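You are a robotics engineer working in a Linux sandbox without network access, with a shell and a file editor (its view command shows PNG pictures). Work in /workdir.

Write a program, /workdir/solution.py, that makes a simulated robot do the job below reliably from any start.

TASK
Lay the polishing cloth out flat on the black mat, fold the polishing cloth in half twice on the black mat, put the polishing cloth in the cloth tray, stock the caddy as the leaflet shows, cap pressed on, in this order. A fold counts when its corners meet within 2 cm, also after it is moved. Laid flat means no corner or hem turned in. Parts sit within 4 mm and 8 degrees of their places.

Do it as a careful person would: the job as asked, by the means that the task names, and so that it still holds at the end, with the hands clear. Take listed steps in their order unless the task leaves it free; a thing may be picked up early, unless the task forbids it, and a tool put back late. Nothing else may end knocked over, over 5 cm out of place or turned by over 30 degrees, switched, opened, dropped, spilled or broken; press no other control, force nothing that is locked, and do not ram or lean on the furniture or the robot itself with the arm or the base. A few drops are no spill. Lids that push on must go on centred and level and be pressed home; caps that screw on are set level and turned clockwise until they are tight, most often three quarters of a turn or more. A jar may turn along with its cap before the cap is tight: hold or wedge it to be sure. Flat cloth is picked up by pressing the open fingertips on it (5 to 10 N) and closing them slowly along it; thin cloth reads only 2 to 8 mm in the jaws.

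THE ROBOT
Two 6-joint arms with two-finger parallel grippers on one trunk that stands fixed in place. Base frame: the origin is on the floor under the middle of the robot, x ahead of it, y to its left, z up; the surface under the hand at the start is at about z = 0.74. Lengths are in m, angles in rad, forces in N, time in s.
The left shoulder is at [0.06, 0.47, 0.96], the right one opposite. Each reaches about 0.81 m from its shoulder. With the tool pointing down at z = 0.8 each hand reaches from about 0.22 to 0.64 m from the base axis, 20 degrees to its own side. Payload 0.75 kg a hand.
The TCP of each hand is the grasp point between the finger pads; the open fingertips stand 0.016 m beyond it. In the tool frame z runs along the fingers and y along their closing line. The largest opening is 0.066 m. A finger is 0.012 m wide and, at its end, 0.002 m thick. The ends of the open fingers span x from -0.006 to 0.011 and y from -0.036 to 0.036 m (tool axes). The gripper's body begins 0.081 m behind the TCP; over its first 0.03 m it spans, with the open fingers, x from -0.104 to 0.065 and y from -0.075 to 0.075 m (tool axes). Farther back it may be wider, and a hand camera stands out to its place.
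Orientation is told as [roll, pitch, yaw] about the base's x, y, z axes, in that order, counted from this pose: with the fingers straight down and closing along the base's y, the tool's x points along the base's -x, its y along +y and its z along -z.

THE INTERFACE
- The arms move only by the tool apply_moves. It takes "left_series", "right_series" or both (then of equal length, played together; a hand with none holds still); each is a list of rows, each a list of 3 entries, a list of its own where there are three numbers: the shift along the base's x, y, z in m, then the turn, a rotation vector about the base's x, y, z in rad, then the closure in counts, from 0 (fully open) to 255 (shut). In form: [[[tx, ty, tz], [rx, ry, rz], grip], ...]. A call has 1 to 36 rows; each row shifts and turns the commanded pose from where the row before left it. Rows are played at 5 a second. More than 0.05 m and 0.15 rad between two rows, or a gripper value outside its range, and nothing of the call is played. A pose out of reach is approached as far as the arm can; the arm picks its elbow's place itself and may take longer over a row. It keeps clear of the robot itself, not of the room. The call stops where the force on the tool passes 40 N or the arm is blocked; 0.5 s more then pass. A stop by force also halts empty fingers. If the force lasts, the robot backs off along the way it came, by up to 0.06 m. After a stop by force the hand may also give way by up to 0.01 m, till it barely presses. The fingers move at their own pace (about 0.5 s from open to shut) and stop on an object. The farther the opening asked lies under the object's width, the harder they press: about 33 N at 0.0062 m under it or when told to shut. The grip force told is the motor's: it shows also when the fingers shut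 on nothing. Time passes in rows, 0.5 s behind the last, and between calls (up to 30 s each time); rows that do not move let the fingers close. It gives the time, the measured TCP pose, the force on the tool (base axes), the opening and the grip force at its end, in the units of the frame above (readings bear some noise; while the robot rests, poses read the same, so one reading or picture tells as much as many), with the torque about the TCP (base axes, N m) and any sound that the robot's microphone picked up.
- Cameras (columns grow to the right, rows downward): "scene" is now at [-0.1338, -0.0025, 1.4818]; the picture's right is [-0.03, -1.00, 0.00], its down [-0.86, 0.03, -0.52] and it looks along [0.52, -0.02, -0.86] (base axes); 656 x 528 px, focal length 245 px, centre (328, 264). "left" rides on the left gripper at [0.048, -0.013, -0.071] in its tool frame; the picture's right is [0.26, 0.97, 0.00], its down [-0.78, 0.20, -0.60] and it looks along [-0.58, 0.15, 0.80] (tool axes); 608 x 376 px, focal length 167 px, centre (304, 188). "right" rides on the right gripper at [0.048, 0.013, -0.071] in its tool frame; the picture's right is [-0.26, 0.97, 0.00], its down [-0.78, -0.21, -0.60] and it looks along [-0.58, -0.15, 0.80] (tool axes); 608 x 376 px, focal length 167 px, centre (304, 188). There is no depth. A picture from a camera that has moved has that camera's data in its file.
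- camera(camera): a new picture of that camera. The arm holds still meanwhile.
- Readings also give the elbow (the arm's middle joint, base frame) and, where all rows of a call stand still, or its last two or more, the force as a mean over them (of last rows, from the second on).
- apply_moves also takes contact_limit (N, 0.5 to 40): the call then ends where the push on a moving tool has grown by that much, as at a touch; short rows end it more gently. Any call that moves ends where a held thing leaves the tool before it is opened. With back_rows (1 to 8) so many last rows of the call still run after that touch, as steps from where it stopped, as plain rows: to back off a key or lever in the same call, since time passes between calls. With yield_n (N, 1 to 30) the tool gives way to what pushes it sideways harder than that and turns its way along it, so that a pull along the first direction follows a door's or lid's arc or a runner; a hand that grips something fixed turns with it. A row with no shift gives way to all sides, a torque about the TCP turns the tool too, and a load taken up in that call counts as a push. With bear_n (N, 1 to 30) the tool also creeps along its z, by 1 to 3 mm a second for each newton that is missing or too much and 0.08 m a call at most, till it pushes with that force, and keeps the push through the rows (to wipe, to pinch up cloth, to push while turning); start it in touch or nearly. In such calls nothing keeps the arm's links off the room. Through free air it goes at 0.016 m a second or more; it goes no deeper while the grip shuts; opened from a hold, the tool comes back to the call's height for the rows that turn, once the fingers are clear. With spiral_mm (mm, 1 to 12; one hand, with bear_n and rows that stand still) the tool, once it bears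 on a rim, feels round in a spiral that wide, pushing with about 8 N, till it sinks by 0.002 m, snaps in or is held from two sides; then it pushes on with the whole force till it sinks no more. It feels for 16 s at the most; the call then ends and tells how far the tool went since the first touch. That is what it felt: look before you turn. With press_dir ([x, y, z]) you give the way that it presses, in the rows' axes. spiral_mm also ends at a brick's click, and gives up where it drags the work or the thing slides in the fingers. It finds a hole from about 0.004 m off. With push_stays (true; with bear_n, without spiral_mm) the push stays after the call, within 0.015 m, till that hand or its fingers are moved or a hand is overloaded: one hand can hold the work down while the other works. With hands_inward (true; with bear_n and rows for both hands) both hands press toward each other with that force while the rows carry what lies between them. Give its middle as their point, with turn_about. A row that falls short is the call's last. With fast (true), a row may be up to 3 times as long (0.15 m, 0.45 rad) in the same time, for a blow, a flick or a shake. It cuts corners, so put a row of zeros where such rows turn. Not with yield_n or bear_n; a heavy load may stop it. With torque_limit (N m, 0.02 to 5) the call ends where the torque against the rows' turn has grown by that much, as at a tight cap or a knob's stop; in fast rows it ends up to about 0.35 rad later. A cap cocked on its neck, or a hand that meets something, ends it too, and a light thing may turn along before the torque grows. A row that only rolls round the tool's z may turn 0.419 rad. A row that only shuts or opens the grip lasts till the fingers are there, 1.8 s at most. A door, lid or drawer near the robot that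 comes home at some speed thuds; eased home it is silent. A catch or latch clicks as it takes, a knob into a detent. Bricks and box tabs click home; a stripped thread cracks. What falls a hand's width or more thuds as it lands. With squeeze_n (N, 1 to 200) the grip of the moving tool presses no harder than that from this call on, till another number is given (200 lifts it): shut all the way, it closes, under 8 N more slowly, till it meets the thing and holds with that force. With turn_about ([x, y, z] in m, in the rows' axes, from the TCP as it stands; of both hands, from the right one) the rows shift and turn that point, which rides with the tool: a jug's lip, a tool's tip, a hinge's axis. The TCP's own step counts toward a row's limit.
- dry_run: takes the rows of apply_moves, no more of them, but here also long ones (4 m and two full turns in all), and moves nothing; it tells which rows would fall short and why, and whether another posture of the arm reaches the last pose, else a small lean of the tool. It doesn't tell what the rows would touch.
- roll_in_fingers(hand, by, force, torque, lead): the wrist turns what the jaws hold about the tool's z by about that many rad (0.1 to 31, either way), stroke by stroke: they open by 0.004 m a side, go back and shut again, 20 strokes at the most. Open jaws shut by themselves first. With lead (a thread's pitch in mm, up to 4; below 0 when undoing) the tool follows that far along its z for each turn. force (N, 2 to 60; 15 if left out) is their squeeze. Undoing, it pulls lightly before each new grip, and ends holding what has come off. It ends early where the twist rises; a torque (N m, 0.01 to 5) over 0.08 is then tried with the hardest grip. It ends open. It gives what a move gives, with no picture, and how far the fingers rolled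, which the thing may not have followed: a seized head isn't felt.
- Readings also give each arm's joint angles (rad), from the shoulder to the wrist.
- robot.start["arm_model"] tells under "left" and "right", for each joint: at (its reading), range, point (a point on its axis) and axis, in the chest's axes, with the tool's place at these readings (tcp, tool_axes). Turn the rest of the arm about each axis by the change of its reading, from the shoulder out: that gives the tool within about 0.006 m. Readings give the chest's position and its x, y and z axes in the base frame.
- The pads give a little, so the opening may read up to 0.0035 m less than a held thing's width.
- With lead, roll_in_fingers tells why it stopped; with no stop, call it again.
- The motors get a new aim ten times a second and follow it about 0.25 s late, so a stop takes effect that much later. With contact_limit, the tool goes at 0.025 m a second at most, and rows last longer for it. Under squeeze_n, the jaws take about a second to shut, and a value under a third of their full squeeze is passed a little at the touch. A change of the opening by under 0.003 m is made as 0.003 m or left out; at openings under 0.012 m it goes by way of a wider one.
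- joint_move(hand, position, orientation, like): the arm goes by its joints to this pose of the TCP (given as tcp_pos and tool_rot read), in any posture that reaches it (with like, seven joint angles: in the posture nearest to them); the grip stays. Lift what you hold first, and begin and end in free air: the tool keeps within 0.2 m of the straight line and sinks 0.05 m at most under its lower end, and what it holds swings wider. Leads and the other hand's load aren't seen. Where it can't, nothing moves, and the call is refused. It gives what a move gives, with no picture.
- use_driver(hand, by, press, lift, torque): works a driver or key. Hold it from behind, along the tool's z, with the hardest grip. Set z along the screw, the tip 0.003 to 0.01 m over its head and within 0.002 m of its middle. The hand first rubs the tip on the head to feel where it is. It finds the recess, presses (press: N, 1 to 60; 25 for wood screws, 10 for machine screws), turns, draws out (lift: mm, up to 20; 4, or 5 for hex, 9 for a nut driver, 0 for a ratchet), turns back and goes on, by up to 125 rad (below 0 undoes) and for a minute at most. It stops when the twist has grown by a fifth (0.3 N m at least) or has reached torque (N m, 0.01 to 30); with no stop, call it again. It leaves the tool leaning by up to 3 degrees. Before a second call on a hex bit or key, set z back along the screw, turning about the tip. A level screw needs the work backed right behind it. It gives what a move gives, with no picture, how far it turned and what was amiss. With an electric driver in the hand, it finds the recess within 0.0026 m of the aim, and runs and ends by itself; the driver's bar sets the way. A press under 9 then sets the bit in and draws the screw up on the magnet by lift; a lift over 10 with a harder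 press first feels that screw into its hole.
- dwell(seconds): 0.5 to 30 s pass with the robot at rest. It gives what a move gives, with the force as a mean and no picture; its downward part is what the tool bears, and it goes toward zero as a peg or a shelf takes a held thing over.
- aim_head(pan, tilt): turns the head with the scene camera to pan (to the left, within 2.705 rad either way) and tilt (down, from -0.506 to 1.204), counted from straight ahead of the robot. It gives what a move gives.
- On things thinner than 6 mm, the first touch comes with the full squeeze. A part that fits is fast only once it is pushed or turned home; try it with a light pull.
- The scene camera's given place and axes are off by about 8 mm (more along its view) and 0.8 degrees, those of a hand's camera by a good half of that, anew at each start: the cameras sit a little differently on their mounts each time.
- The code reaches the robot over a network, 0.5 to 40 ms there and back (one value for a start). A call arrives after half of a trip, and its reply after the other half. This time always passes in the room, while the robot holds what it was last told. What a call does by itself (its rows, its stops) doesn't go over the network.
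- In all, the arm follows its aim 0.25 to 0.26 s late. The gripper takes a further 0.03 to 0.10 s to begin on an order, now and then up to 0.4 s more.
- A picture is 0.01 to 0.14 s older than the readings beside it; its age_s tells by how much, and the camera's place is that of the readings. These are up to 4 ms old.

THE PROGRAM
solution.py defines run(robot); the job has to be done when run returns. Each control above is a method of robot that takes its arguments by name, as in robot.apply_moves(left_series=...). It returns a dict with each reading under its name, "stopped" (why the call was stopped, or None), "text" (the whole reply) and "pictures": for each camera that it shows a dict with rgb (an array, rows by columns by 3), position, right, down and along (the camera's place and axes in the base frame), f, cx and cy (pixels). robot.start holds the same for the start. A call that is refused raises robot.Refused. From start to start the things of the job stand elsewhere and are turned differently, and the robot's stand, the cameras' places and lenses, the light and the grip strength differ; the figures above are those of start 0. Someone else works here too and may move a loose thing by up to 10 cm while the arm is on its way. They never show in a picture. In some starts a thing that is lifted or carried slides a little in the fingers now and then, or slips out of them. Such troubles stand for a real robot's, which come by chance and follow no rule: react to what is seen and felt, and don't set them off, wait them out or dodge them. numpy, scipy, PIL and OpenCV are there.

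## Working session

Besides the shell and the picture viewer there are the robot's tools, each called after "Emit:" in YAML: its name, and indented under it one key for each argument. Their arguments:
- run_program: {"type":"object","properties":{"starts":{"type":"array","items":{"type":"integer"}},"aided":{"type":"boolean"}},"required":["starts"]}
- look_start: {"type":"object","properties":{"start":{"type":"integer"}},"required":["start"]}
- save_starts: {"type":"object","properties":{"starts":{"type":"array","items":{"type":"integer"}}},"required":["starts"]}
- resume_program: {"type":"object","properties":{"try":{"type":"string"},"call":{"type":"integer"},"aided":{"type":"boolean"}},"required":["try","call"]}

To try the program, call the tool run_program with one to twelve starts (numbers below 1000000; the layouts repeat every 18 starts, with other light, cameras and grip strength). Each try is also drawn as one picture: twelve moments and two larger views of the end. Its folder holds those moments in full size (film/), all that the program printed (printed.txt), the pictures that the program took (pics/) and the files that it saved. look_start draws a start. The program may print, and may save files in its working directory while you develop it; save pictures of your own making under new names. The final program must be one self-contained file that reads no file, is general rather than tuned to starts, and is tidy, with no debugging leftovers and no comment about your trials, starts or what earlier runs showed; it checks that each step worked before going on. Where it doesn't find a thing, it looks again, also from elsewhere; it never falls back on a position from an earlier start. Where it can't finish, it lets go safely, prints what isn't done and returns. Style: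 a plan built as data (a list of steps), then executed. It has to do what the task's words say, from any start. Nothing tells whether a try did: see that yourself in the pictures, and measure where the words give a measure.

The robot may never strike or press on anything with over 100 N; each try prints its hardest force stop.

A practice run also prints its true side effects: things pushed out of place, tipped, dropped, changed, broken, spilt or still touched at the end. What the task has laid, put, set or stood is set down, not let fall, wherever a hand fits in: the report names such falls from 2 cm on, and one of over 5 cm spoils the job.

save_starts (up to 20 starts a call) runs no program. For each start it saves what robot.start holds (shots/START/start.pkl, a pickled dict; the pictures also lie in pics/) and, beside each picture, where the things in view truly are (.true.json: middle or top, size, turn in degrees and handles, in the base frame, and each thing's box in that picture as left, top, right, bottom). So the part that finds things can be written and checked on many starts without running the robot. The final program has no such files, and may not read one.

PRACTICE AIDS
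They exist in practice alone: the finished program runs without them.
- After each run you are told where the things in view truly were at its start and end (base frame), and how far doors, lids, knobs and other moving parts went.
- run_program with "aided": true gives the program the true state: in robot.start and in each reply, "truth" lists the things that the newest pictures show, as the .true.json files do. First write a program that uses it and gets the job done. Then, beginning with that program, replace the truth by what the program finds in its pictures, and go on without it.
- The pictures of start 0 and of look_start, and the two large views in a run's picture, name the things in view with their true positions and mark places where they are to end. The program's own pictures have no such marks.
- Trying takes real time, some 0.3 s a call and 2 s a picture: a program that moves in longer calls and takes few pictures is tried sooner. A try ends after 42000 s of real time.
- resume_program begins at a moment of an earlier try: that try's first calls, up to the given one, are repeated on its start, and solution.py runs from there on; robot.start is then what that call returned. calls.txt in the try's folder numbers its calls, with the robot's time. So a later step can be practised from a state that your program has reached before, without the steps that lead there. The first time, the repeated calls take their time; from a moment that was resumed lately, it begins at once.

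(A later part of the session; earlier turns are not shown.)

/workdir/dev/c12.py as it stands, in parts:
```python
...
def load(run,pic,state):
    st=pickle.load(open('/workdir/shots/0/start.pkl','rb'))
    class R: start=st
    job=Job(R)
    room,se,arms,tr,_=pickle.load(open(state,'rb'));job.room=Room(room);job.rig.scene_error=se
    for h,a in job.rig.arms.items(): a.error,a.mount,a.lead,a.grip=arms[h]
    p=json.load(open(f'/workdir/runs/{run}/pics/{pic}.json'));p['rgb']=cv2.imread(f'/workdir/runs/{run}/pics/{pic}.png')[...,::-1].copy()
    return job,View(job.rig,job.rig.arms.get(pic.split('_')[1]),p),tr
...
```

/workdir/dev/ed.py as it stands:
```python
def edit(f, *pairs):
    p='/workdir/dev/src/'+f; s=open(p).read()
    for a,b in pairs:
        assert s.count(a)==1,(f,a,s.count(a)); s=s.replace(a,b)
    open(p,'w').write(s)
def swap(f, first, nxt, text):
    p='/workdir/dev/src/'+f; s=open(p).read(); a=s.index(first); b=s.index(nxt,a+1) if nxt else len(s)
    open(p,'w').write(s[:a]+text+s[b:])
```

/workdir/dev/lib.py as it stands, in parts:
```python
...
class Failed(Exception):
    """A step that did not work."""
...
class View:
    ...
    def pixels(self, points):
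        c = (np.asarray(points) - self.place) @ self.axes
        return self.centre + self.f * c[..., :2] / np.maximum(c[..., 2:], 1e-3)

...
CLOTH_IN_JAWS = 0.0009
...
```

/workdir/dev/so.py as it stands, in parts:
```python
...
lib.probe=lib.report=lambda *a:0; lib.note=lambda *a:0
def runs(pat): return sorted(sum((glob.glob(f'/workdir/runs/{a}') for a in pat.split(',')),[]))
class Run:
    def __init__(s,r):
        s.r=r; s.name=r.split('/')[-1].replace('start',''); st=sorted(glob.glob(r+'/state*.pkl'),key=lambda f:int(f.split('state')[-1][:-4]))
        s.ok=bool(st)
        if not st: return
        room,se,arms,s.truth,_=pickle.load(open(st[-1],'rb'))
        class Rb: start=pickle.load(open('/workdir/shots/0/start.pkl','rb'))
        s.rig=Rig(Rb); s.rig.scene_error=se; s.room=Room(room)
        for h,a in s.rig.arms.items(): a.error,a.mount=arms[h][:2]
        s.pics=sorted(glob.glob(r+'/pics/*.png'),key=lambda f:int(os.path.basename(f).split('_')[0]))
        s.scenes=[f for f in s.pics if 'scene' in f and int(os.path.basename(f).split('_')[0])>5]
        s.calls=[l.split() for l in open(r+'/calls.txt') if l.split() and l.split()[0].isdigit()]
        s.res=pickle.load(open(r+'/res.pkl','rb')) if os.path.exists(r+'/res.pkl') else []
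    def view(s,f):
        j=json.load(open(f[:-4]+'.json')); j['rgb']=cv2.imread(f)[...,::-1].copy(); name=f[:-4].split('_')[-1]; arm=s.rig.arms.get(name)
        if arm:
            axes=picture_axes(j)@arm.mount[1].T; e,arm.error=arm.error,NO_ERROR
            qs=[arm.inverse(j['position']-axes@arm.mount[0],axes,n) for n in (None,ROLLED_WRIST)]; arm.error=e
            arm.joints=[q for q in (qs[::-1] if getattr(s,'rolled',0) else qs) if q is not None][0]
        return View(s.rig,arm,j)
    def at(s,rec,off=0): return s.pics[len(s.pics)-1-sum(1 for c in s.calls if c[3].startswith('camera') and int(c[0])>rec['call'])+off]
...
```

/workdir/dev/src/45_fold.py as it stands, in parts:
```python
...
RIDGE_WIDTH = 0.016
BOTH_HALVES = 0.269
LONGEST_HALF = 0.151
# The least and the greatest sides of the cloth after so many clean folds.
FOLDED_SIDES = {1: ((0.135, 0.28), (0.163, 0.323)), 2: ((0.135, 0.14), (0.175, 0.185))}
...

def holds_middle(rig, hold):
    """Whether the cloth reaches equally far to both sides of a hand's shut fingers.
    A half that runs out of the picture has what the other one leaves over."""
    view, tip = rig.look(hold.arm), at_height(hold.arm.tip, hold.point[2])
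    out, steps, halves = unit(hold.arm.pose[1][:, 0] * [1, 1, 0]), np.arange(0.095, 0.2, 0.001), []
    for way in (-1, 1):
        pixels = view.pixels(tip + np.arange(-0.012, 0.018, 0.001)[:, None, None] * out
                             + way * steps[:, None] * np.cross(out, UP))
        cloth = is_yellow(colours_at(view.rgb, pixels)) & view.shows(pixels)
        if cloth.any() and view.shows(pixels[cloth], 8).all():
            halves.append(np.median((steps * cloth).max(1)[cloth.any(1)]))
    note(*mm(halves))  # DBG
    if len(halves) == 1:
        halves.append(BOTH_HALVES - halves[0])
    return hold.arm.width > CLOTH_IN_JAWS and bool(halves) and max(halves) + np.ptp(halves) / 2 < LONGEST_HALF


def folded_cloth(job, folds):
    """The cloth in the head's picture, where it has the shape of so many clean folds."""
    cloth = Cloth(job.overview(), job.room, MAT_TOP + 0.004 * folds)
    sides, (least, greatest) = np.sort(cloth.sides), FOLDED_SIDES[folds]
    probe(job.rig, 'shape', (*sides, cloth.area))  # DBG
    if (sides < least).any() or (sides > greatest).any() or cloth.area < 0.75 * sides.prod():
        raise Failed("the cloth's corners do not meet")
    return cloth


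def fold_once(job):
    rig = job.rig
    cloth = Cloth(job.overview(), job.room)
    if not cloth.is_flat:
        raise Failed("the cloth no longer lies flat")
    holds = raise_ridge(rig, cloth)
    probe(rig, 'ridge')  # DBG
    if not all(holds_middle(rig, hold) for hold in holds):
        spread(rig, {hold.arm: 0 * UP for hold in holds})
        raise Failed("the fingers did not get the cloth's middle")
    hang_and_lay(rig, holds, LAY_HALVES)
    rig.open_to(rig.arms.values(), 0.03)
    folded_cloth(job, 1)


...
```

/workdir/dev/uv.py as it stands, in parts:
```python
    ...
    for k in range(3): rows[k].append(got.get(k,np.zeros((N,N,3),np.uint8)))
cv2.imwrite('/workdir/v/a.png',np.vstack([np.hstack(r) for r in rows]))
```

```bash
cd /workdir/dev; cat > /tmp/e.py <<'EOF'
from ed import *
swap('45_fold.py', 'def holds_middle(', 'def folded_cloth(', '')
edit('45_fold.py', ('BOTH_HALVES = 0.269\nLONGEST_HALF = 0.151\n', ''),
 ('''    if not all(holds_middle(rig, hold) for hold in holds):''', '''    if any(hold.arm.width < CLOTH_IN_JAWS for hold in holds):'''),
 ('''    if not cloth.is_flat:
        raise Failed("the cloth no longer''', '''    if cloth.hems.min() < 0.275:
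        raise Failed("the cloth no longer'''))
EOF
PYTHONPATH=. python3 /tmp/e.py
cat > r27.py <<'EOF'
# stage-wise corners (L1..L4) relative to the landing, f2
from so import *
np.set_printoptions(precision=0)
for r in runs(sys.argv[1]):
    R=pickle.load(open(r+'/res.pkl','rb')); d={x['tag']:x for x in R if x['stage']=='f2'}
    if 'held' not in d: continue
    print(r[-7:].replace('tart',''), 'sighted-L1', (d['sighted']['extra'][0]-d['spine']['c'][1])[:2]*1e3, 'hem', round(d['hem']['extra']*1e3))
    for t in ('lifted','spine'):
        x=d[t]; print('  %6s'%t,'tip',x['L']*1e3,'L3',(x['c'][3]-x['L'])*1e3,'L4',(x['c'][0]-x['L'])*1e3,'L1',x['c'][1][:2]*1e3, 'R',(x['R']-x['L'])[:2]*1e3)
    o=d['spine']['c'][1]*[1,1,0]+[0,0,.742]
    for t in ('held','pinned','smooth','free','ironed'):
        if t in d: x=d[t]; print('  %6s'%t,'tip',(x['L']-o)*1e3,*[('%-16s'%((x['c'][k]-o)*1e3)) for k in (1,2,3,0)],'R',(x['R']-o)*1e3)
EOF
python3 r27.py '167*'
cat > kv.py <<'EOF'
# kv.py RUNS tags cols [scale]: kept views with the true corners (L1 red, L2 green, L3 blue, L4 white)
import sys,glob,pickle,cv2,numpy as np,os
ims=[]; cols=int(sys.argv[3])
for r in sum((sorted(glob.glob('/workdir/runs/'+a)) for a in sys.argv[1].split(',')),[]):
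    for t in sys.argv[2].split(','):
        if not os.path.exists(f'{r}/view_{t}.pkl'): continue
        v=pickle.load(open(f'{r}/view_{t}.pkl','rb')); im=v['rgb'][...,::-1].copy()
        c=(v['c'][[1,2,3,0]]-v['place'])@v['axes']; px=v['centre']+v['f']*c[:,:2]/np.maximum(c[:,2:],1e-3); s=1; o=np.zeros(2)
        if len(sys.argv)>4:
            N=1900//cols; h=int(sys.argv[4]) if t[-1]!='S' else 25; s=N/(2*h); o=px.mean(0)-h
            im=cv2.warpAffine(im,np.array([[s,0,-s*o[0]],[0,s,-s*o[1]]]),(N,N),flags=cv2.INTER_CUBIC)
        for p,col in zip((px-o)*s,((0,0,255),(0,255,0),(255,0,0),(255,255,255))): cv2.circle(im,tuple(np.clip(p,-999,9999).round().astype(int).tolist()),3,col,1)
        cv2.putText(im,r[-3:]+' '+t,(4,16),0,.55,(0,0,255),2); ims.append(im)
while len(ims)%cols: ims.append(ims[0]*0)
cv2.imwrite('/workdir/v/a.png',np.vstack([np.hstack(ims[i:i+cols]) for i in range(0,len(ims),cols)]))
EOF
python3 kv.py '167*655,167*657,167*658' f2_0,f2_1,f2_2 3
```

```text
648 sighted-L1 [ 9. 18.] hem 1
  lifted tip [327.   6. 774.] L3 [-34.  30.   5.] L4 [-22.  25.   7.] L1 [563.  39.] R [ -3. -30.]
   spine tip [320.   7. 761.] L3 [-32.  31.   8.] L4 [-22.  25.   7.] L1 [558.  24.] R [  4. -84.]
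    held tip [-32. -35.  14.] [1. 1. 1.]       [4. 3. 9.]       [ -4. -11.  39.] [-11. -25.  39.] R [ -47. -114.   16.]
  pinned tip [-21. -29.  11.] [11.  8.  1.]    [14.  9.  9.]    [ 6. -4. 37.]    [  3. -21.  29.] R [ -83. -178.  141.]
  smooth tip [-21. -28.  11.] [11.  8.  1.]    [14. 10.  9.]    [ 6. -3. 36.]    [  4. -20.  28.] R [ -37. -115.    8.]
    free tip [-25.  18.  43.] [10.  9.  1.]    [14. 10.  6.]    [17.  3.  6.]    [ 15. -15.  12.] R [ -37. -115.    8.]
  ironed tip [-17. -11.  11.] [ 3. 13.  1.]    [ 7. 15.  3.]    [11.  7.  5.]    [-1. 10.  6.]    R [ -37. -115.    8.]
649 sighted-L1 [ 7. 15.] hem 1
  lifted tip [337.  -7. 775.] L3 [-44.  25.   5.] L4 [-41.  25.   4.] L1 [559.  58.] R [ -8. -28.]
   spine tip [331.  -5. 762.] L3 [-43.  26.   5.] L4 [-41.  25.   3.] L1 [559.  43.] R [  0. -83.]
    held tip [-30. -36.  16.] [1. 3. 1.]       [5. 8. 4.]       [-1. -8. 40.]    [ -3. -15.  46.] R [ -20. -116.   16.]
  pinned tip [-29. -35.  10.] [0. 6. 1.]       [ 4. 11.  4.]    [-0. -4. 34.]    [  1. -12.  37.] R [ -51. -182.  142.]
  smooth tip [-27. -34.  10.] [0. 8. 1.]       [ 6. 12.  3.]    [ 1. -3. 35.]    [ 3. -8. 34.]    R [ -30. -121.    8.]
    free tip [-32.  12.  45.] [0. 8. 1.]       [ 6. 11.  3.]    [6. 6. 6.]       [11. -3. 12.]    R [ -30. -121.    8.]
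  ironed tip [-19. -12.  18.] [-2. 10.  1.]    [ 3. 13.  3.]    [2. 9. 4.]       [5. 7. 5.]       R [ -30. -121.    8.]
650 sighted-L1 [11.  7.] hem 0
  lifted tip [336.  -1. 774.] L3 [-42.  27.   2.] L4 [-37.  28.   2.] L1 [557.  56.] R [-10. -29.]
   spine tip [328.  -0. 762.] L3 [-41.  29.   5.] L4 [-40.  24.   2.] L1 [556.  49.] R [  3. -82.]
    held tip [-32. -41.  15.] [-2. -0.  1.]    [ 6. -1.  9.]    [  1. -11.  37.] [  6. -21.  34.] R [ -26. -119.   15.]
  pinned tip [-28. -35.   6.] [-0.  3.  1.]    [ 8.  2. 11.]    [ 5. -4. 26.]    [ 11. -14.  21.] R [ -58. -185.  142.]
  smooth tip [-27. -35.   6.] [1. 4. 1.]       [10.  3.  8.]    [ 5. -4. 27.]    [ 11. -14.  21.] R [ -32. -122.    8.]
    free tip [-29.  10.  45.] [2. 4. 1.]       [11.  4.  6.]    [10.  1.  7.]    [ 16. -12.   7.] R [ -32. -121.    8.]
  ironed tip [-23. -17.  10.] [-1.  7.  1.]    [8. 6. 5.]       [6. 5. 6.]       [6. 0. 8.]       R [ -32. -121.    8.]
655 sighted-L1 [6. 7.] hem -12
  lifted tip [337.   6. 776.] L3 [-49.  27.   5.] L4 [-52.  30.  -1.] L1 [565.  59.] R [-10. -31.]
   spine tip [329.   7. 762.] L3 [-50.  25.   7.] L4 [-51.  31.  -3.] L1 [563.  48.] R [ -6. -86.]
    held tip [-50. -54.  16.] [-5.  3.  1.]    [-1.  2.  4.]    [ -7. -26.  28.] [-46. -38.  62.] R [ -42. -136.   17.]
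  pinned tip [-48. -49.   7.] [-4.  7.  1.]    [0. 5. 4.]       [ -5. -22.  20.] [-45. -34.  54.] R [ -77. -201.  142.]
  smooth tip [-47. -49.   7.] [-3.  7.  1.]    [1. 6. 3.]       [ -6. -19.  18.] [  4. -24.  17.] R [ -55. -138.    8.]
    free tip [-49.  -3.  45.] [-3.  8.  1.]    [1. 6. 4.]       [ -2. -17.   5.] [ 10. -25.   5.] R [ -55. -138.    8.]
  ironed tip [-32. -28.  18.] [-7. 10.  1.]    [-2.  8.  3.]    [ -4. -15.   4.] [  8. -19.   6.] R [ -55. -138.    8.]
657 sighted-L1 [-1. -0.] hem 3
  lifted tip [339.  -1. 772.] L3 [-44.  31.   7.] L4 [-38.  38.  -1.] L1 [579.  47.] R [ -7. -29.]
   spine tip [333.  -1. 760.] L3 [-43.  32.   5.] L4 [-39.  37.   0.] L1 [579.  47.] R [  2. -88.]
    held tip [-41. -47.  17.] [0. 0. 1.]       [-1.  2.  4.]    [  0. -21.  40.] [  5. -24.  44.] R [ -44. -133.   16.]
  pinned tip [-40. -47.   8.] [1. 0. 1.]       [1. 2. 4.]       [  0. -17.  29.] [  5. -22.  34.] R [ -81. -195.  143.]
  smooth tip [-41. -47.   8.] [ 2. -2.  1.]    [ 3. -1.  4.]    [  0. -19.  30.] [  6. -25.  35.] R [ -47. -131.    8.]
    free tip [-48.  -5.  47.] [ 2. -2.  1.]    [ 2. -1.  4.]    [  5. -14.   5.] [ 12. -18.   6.] R [ -47. -131.    8.]
  ironed tip [-35. -23.  10.] [-4.  2.  1.]    [-4.  2.  4.]    [ -1. -11.   5.] [ 3. -9.  7.]    R [ -47. -131.    8.]
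658 sighted-L1 [7. 3.] hem 0
  lifted tip [341.  -5. 774.] L3 [-43.  31.   8.] L4 [-43.  36.  -0.] L1 [564.  60.] R [-12. -30.]
   spine tip [332.  -4. 760.] L3 [-43.  33.   7.] L4 [-36.  41.  -5.] L1 [562.  54.] R [  6. -82.]
    held tip [-29. -50.  15.] [-0. -1.  1.]    [ 4. -0.  4.]    [  5. -18.  41.] [ 15. -23.  41.] R [ -28. -131.   15.]
  pinned tip [-30. -50.   8.] [-3. -1.  1.]    [ 1. -0.  4.]    [  4. -18.  33.] [ 15. -22.  33.] R [ -63. -188.  142.]
  smooth tip [-30. -51.   8.] [-2. -2.  1.]    [ 3. -2.  4.]    [  5. -20.  34.] [ 15. -24.  35.] R [ -32. -137.    8.]
    free tip [-40. -11.  47.] [-2. -2.  1.]    [ 3. -2.  3.]    [  9. -12.   4.] [ 19. -14.   5.] R [ -32. -137.    8.]
  ironed tip [-20. -24.  16.] [-5. -1.  1.]    [0. 0. 3.]       [  6. -10.   4.] [11. -5.  6.]    R [ -32. -137.    8.]
```

View /workdir/v/a.png

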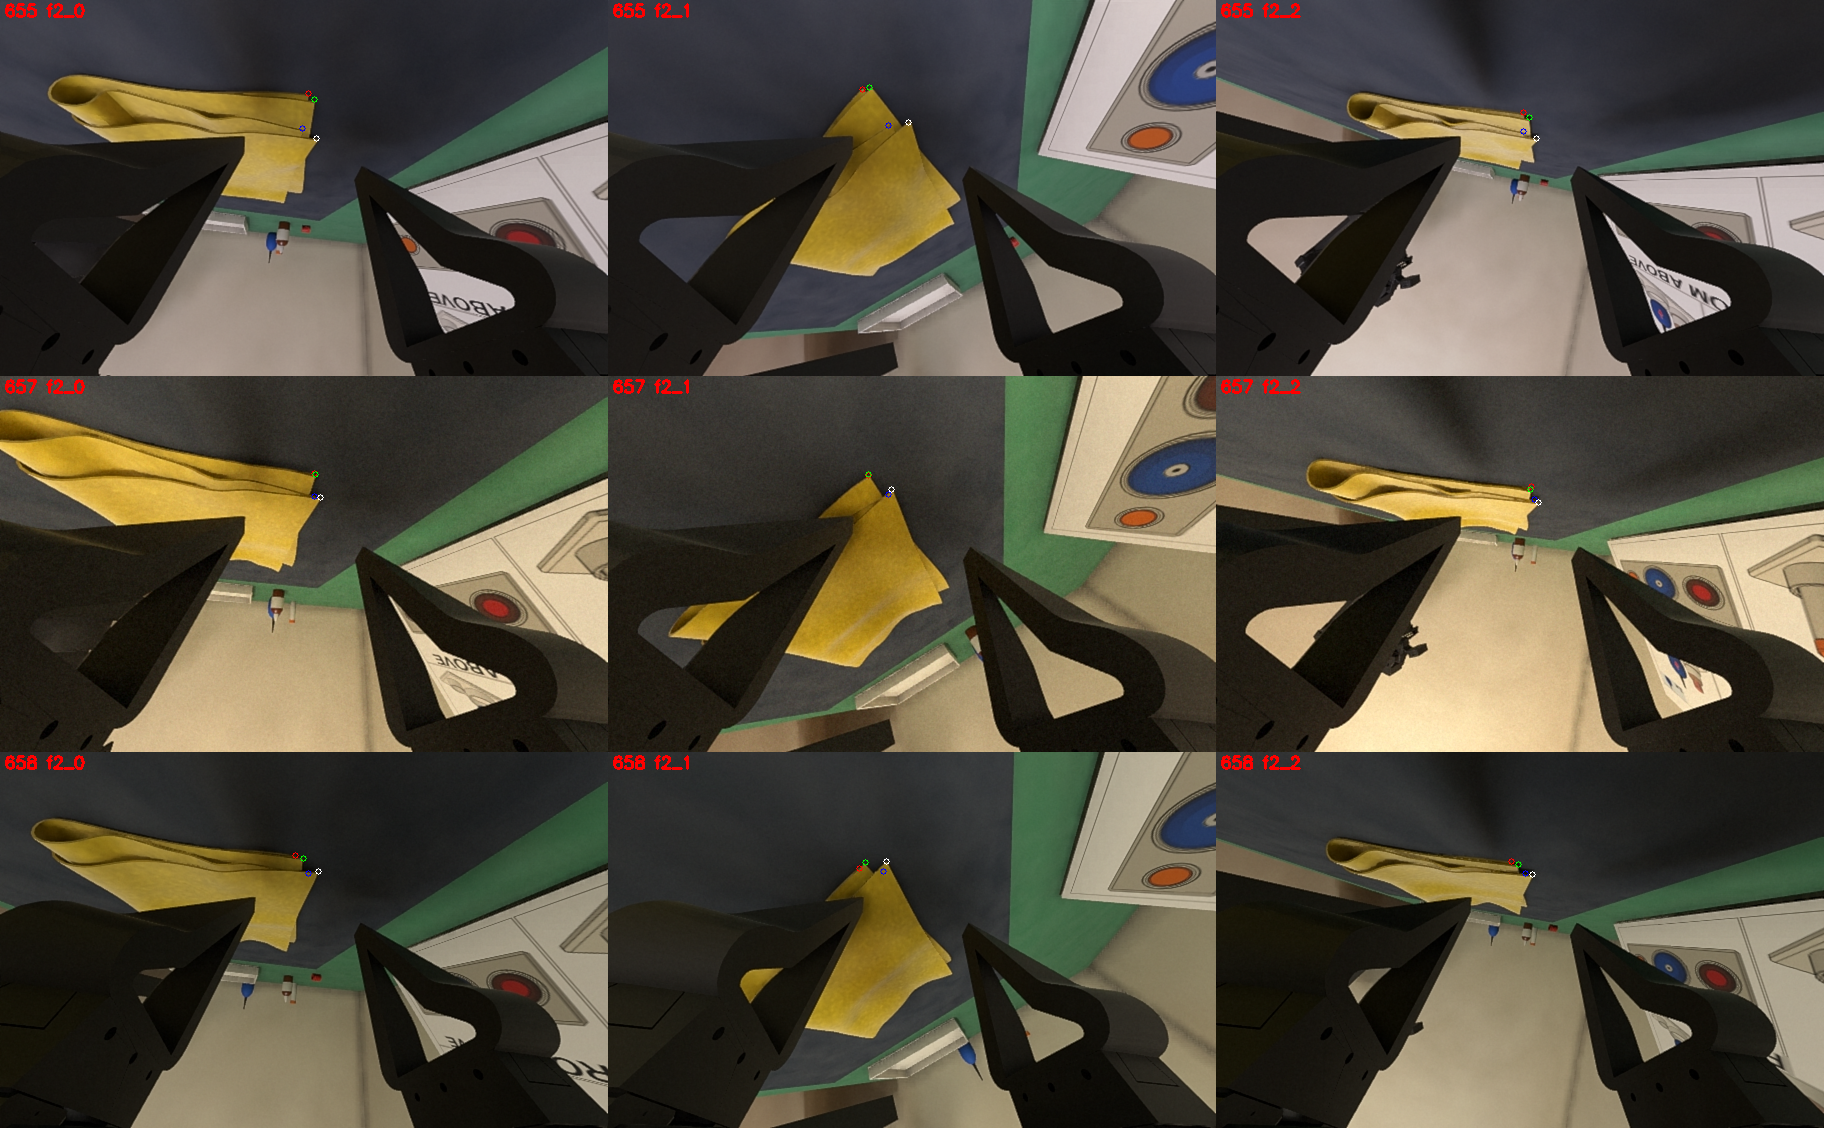

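```bash
cd /workdir/dev; cat > r28.py <<'EOF'
from so import *
ims=[]
for r in runs('167*655,167*648,167*657,167*649'):
    R=Run(r); R.rolled=1; d={x['tag']:x for x in R.res if x['stage']=='f2'}
    v=R.view(R.at(d['hem'])); im=v.rgb[...,::-1].copy(); c=d['spine']['c'][1]
    for a in np.arange(0,.061,.01): cv2.circle(im,tuple(v.pixels(c-[a,0,0]).round().astype(int).tolist()),2,(0,0,255),-1)
    cv2.putText(im,R.name,(4,16),0,.55,(0,0,255),2); ims.append(im)
    for t in ('heldL','freeL'):
        v=pickle.load(open(f'{r}/view_{t}.pkl','rb')); im=v['rgb'][...,::-1].copy()
        c=(v['c'][[1,2,3,0]]-v['place'])@v['axes']; px=v['centre']+v['f']*c[:,:2]/np.maximum(c[:,2:],1e-3)
        for p,col in zip(px,((0,0,255),(0,255,0),(255,0,0),(255,255,255))): cv2.circle(im,tuple(np.clip(p,-999,9999).round().astype(int).tolist()),3,col,1)
        ims.append(im)
cv2.imwrite('/workdir/v/a.png',np.vstack([np.hstack(ims[i:i+3]) for i in range(0,len(ims),3)]))
for r in runs('15[78]*,16[2-7]*'):
    R=Run(r)
    for x in getattr(R,'res',[]):
        if x['tag']=='hem': print(R.name, round(x['extra']*1e3), (R.rig.left.mount[0]*1e3).round().astype(int), end=' | ')
for r in runs('166*'):
    j=json.load(open(r+'/pics/000_left.json'))
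EOF
python3 r28.py
```

```text
157_546 0 [ 47 -13 -71] | 157_547 -2 [ 48 -13 -71] | 157_548 -7 [ 48 -12 -71] | 157_550 -2 [ 49 -13 -71] | 157_557 -2 [ 48 -13 -71] | 157_558 -1 [ 49 -12 -71] | 157_560 4 [ 48 -12 -71] | 157_575 0 [ 47 -12 -71] | 157_576 3 [ 48 -13 -71] | 157_578 0 [ 49 -13 -71] | 157_594 -2 [ 48 -13 -71] | 157_596 1 [ 49 -13 -71] | 158_597 -3 [ 48 -12 -71] | 158_598 -3 [ 49 -13 -71] | 158_599 0 [ 48 -13 -71] | 158_600 -3 [ 48 -13 -71] | 158_601 1 [ 47 -12 -71] | 158_602 0 [ 48 -12 -71] | 158_603 2 [ 47 -13 -71] | 158_604 -1 [ 48 -13 -71] | 158_605 -4 [ 49 -13 -71] | 158_606 -3 [ 48 -13 -71] | 158_607 1 [ 49 -12 -71] | 158_608 1 [ 47 -13 -71] | 162_605 -2 [ 49 -13 -71] | 164_609 -2 [ 48 -12 -71] | 164_610 -2 [ 48 -12 -71] | 164_612 1 [ 48 -12 -71] | 164_613 2 [ 48 -13 -71] | 164_614 0 [ 47 -13 -71] | 164_615 0 [ 48 -13 -71] | 164_616 2 [ 48 -12 -71] | 164_622 2 [ 48 -13 -71] | 164_623 -1 [ 48 -12 -71] | 164_625 0 [ 48 -12 -71] | 164_629 0 [ 47 -13 -71] | 165_633 -1 [ 48 -13 -71] | 165_633 -1 [ 48 -13 -71] | 165_638 -1 [ 48 -12 -71] | 167_648 1 [ 47 -12 -71] | 167_649 1 [ 48 -13 -71] | 167_650 0 [ 48 -12 -71] | 167_655 -12 [ 48 -12 -71] | 167_657 3 [ 48 -13 -71] | 167_658 0 [ 48 -13 -71] | 
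```

View /workdir/v/a.png

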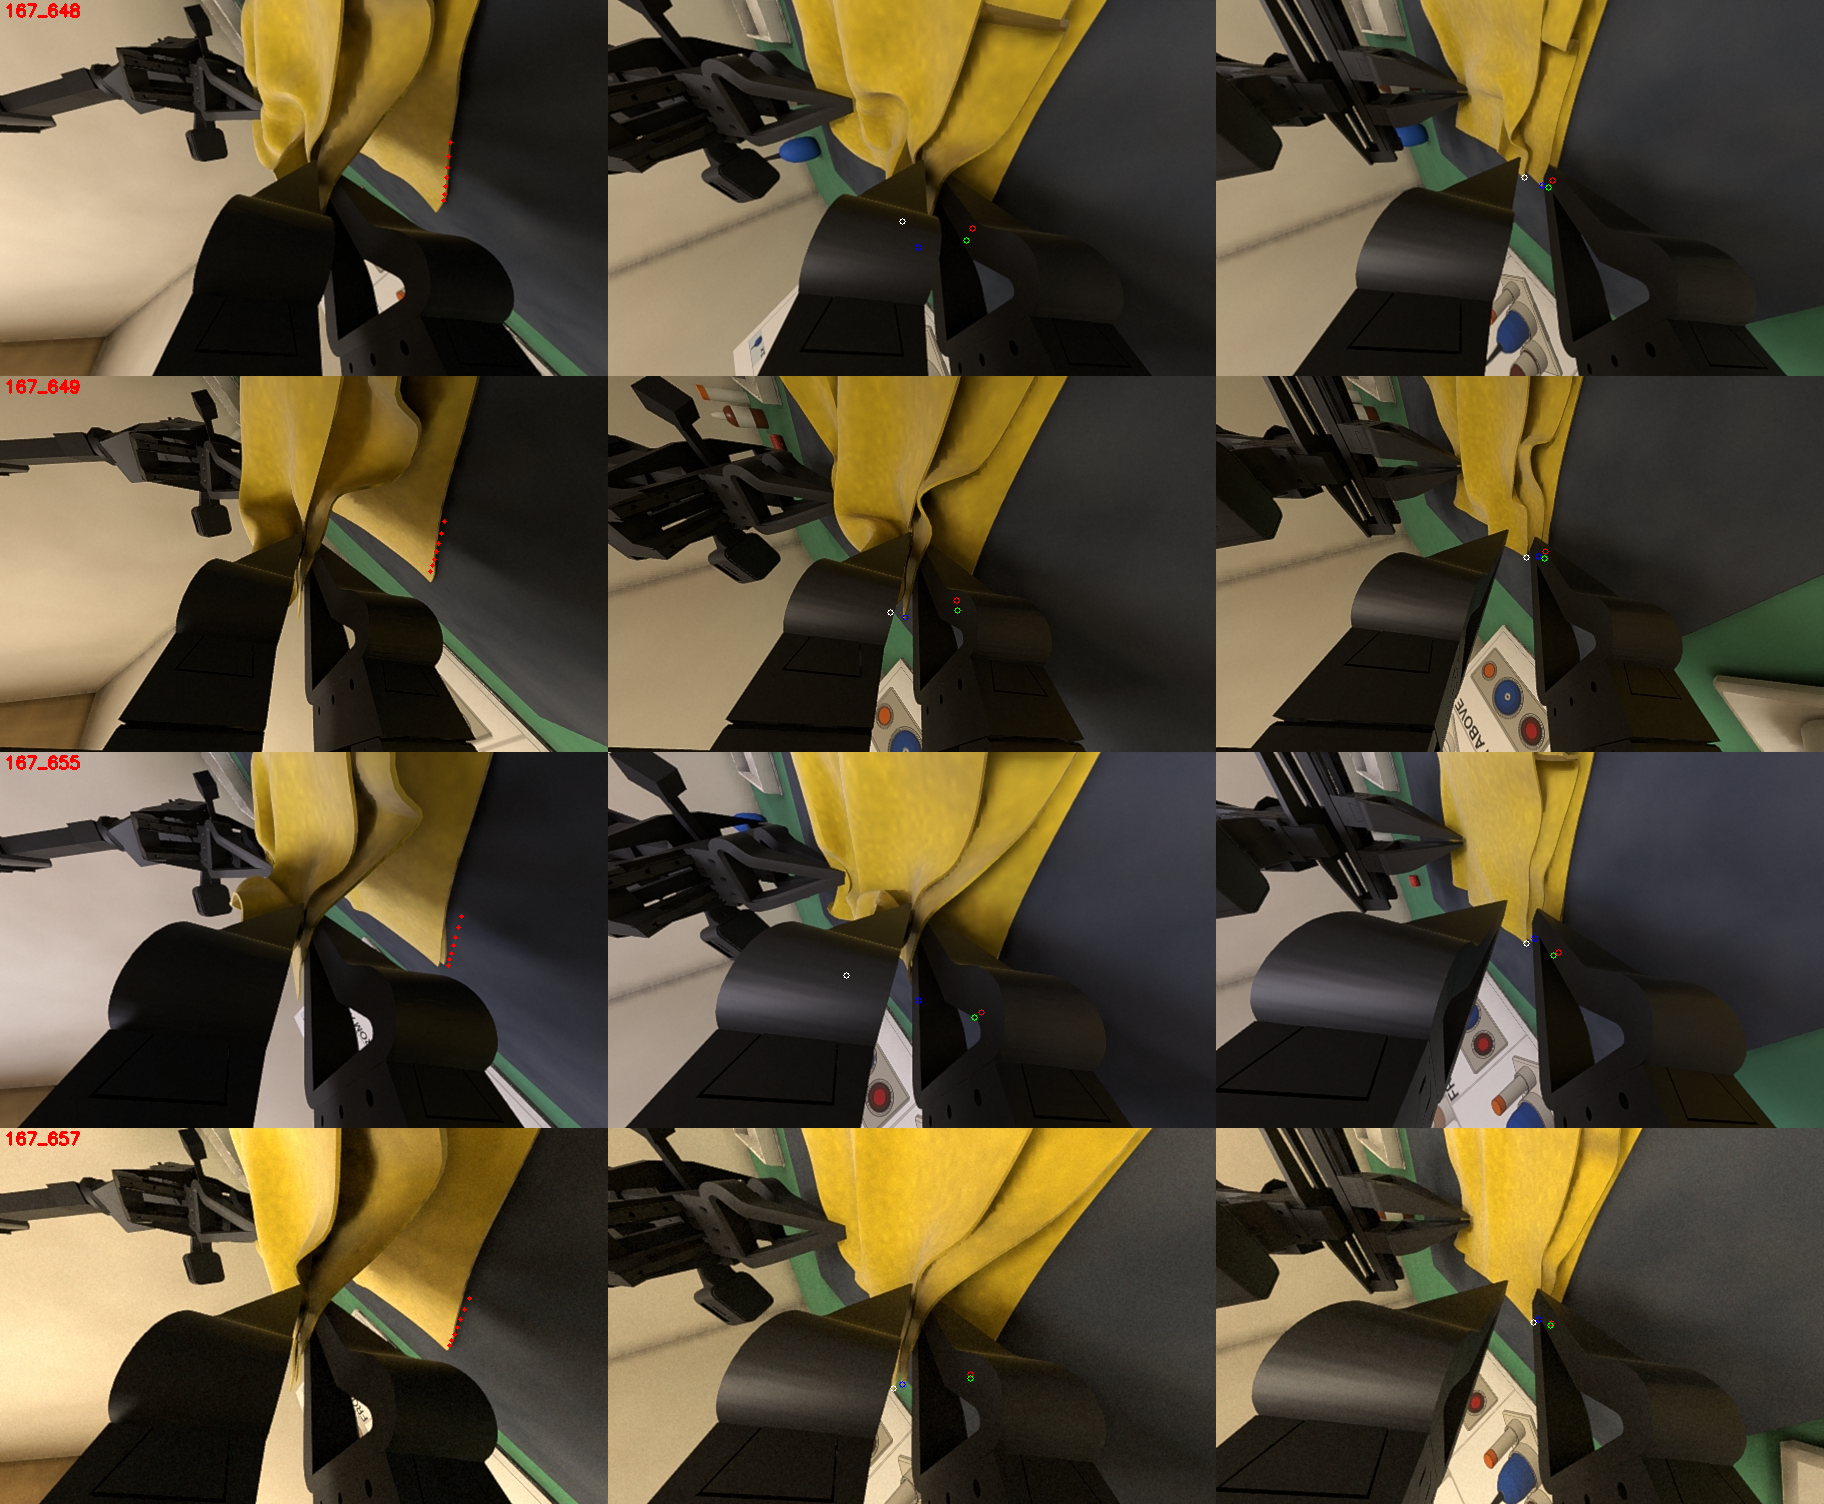

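```bash
cd /workdir; wc -l dev/src/*.py
```

```text
    85 dev/src/00_base.py
   335 dev/src/10_arm.py
   206 dev/src/20_calib.py
   114 dev/src/25_survey.py
   145 dev/src/30_see.py
   328 dev/src/40_cloth.py
   391 dev/src/45_fold.py
   269 dev/src/50_things.py
   135 dev/src/55_plan.py
   316 dev/src/60_stock.py
    91 dev/src/65_caddy.py
    74 dev/src/70_run.py
  2489 total
```

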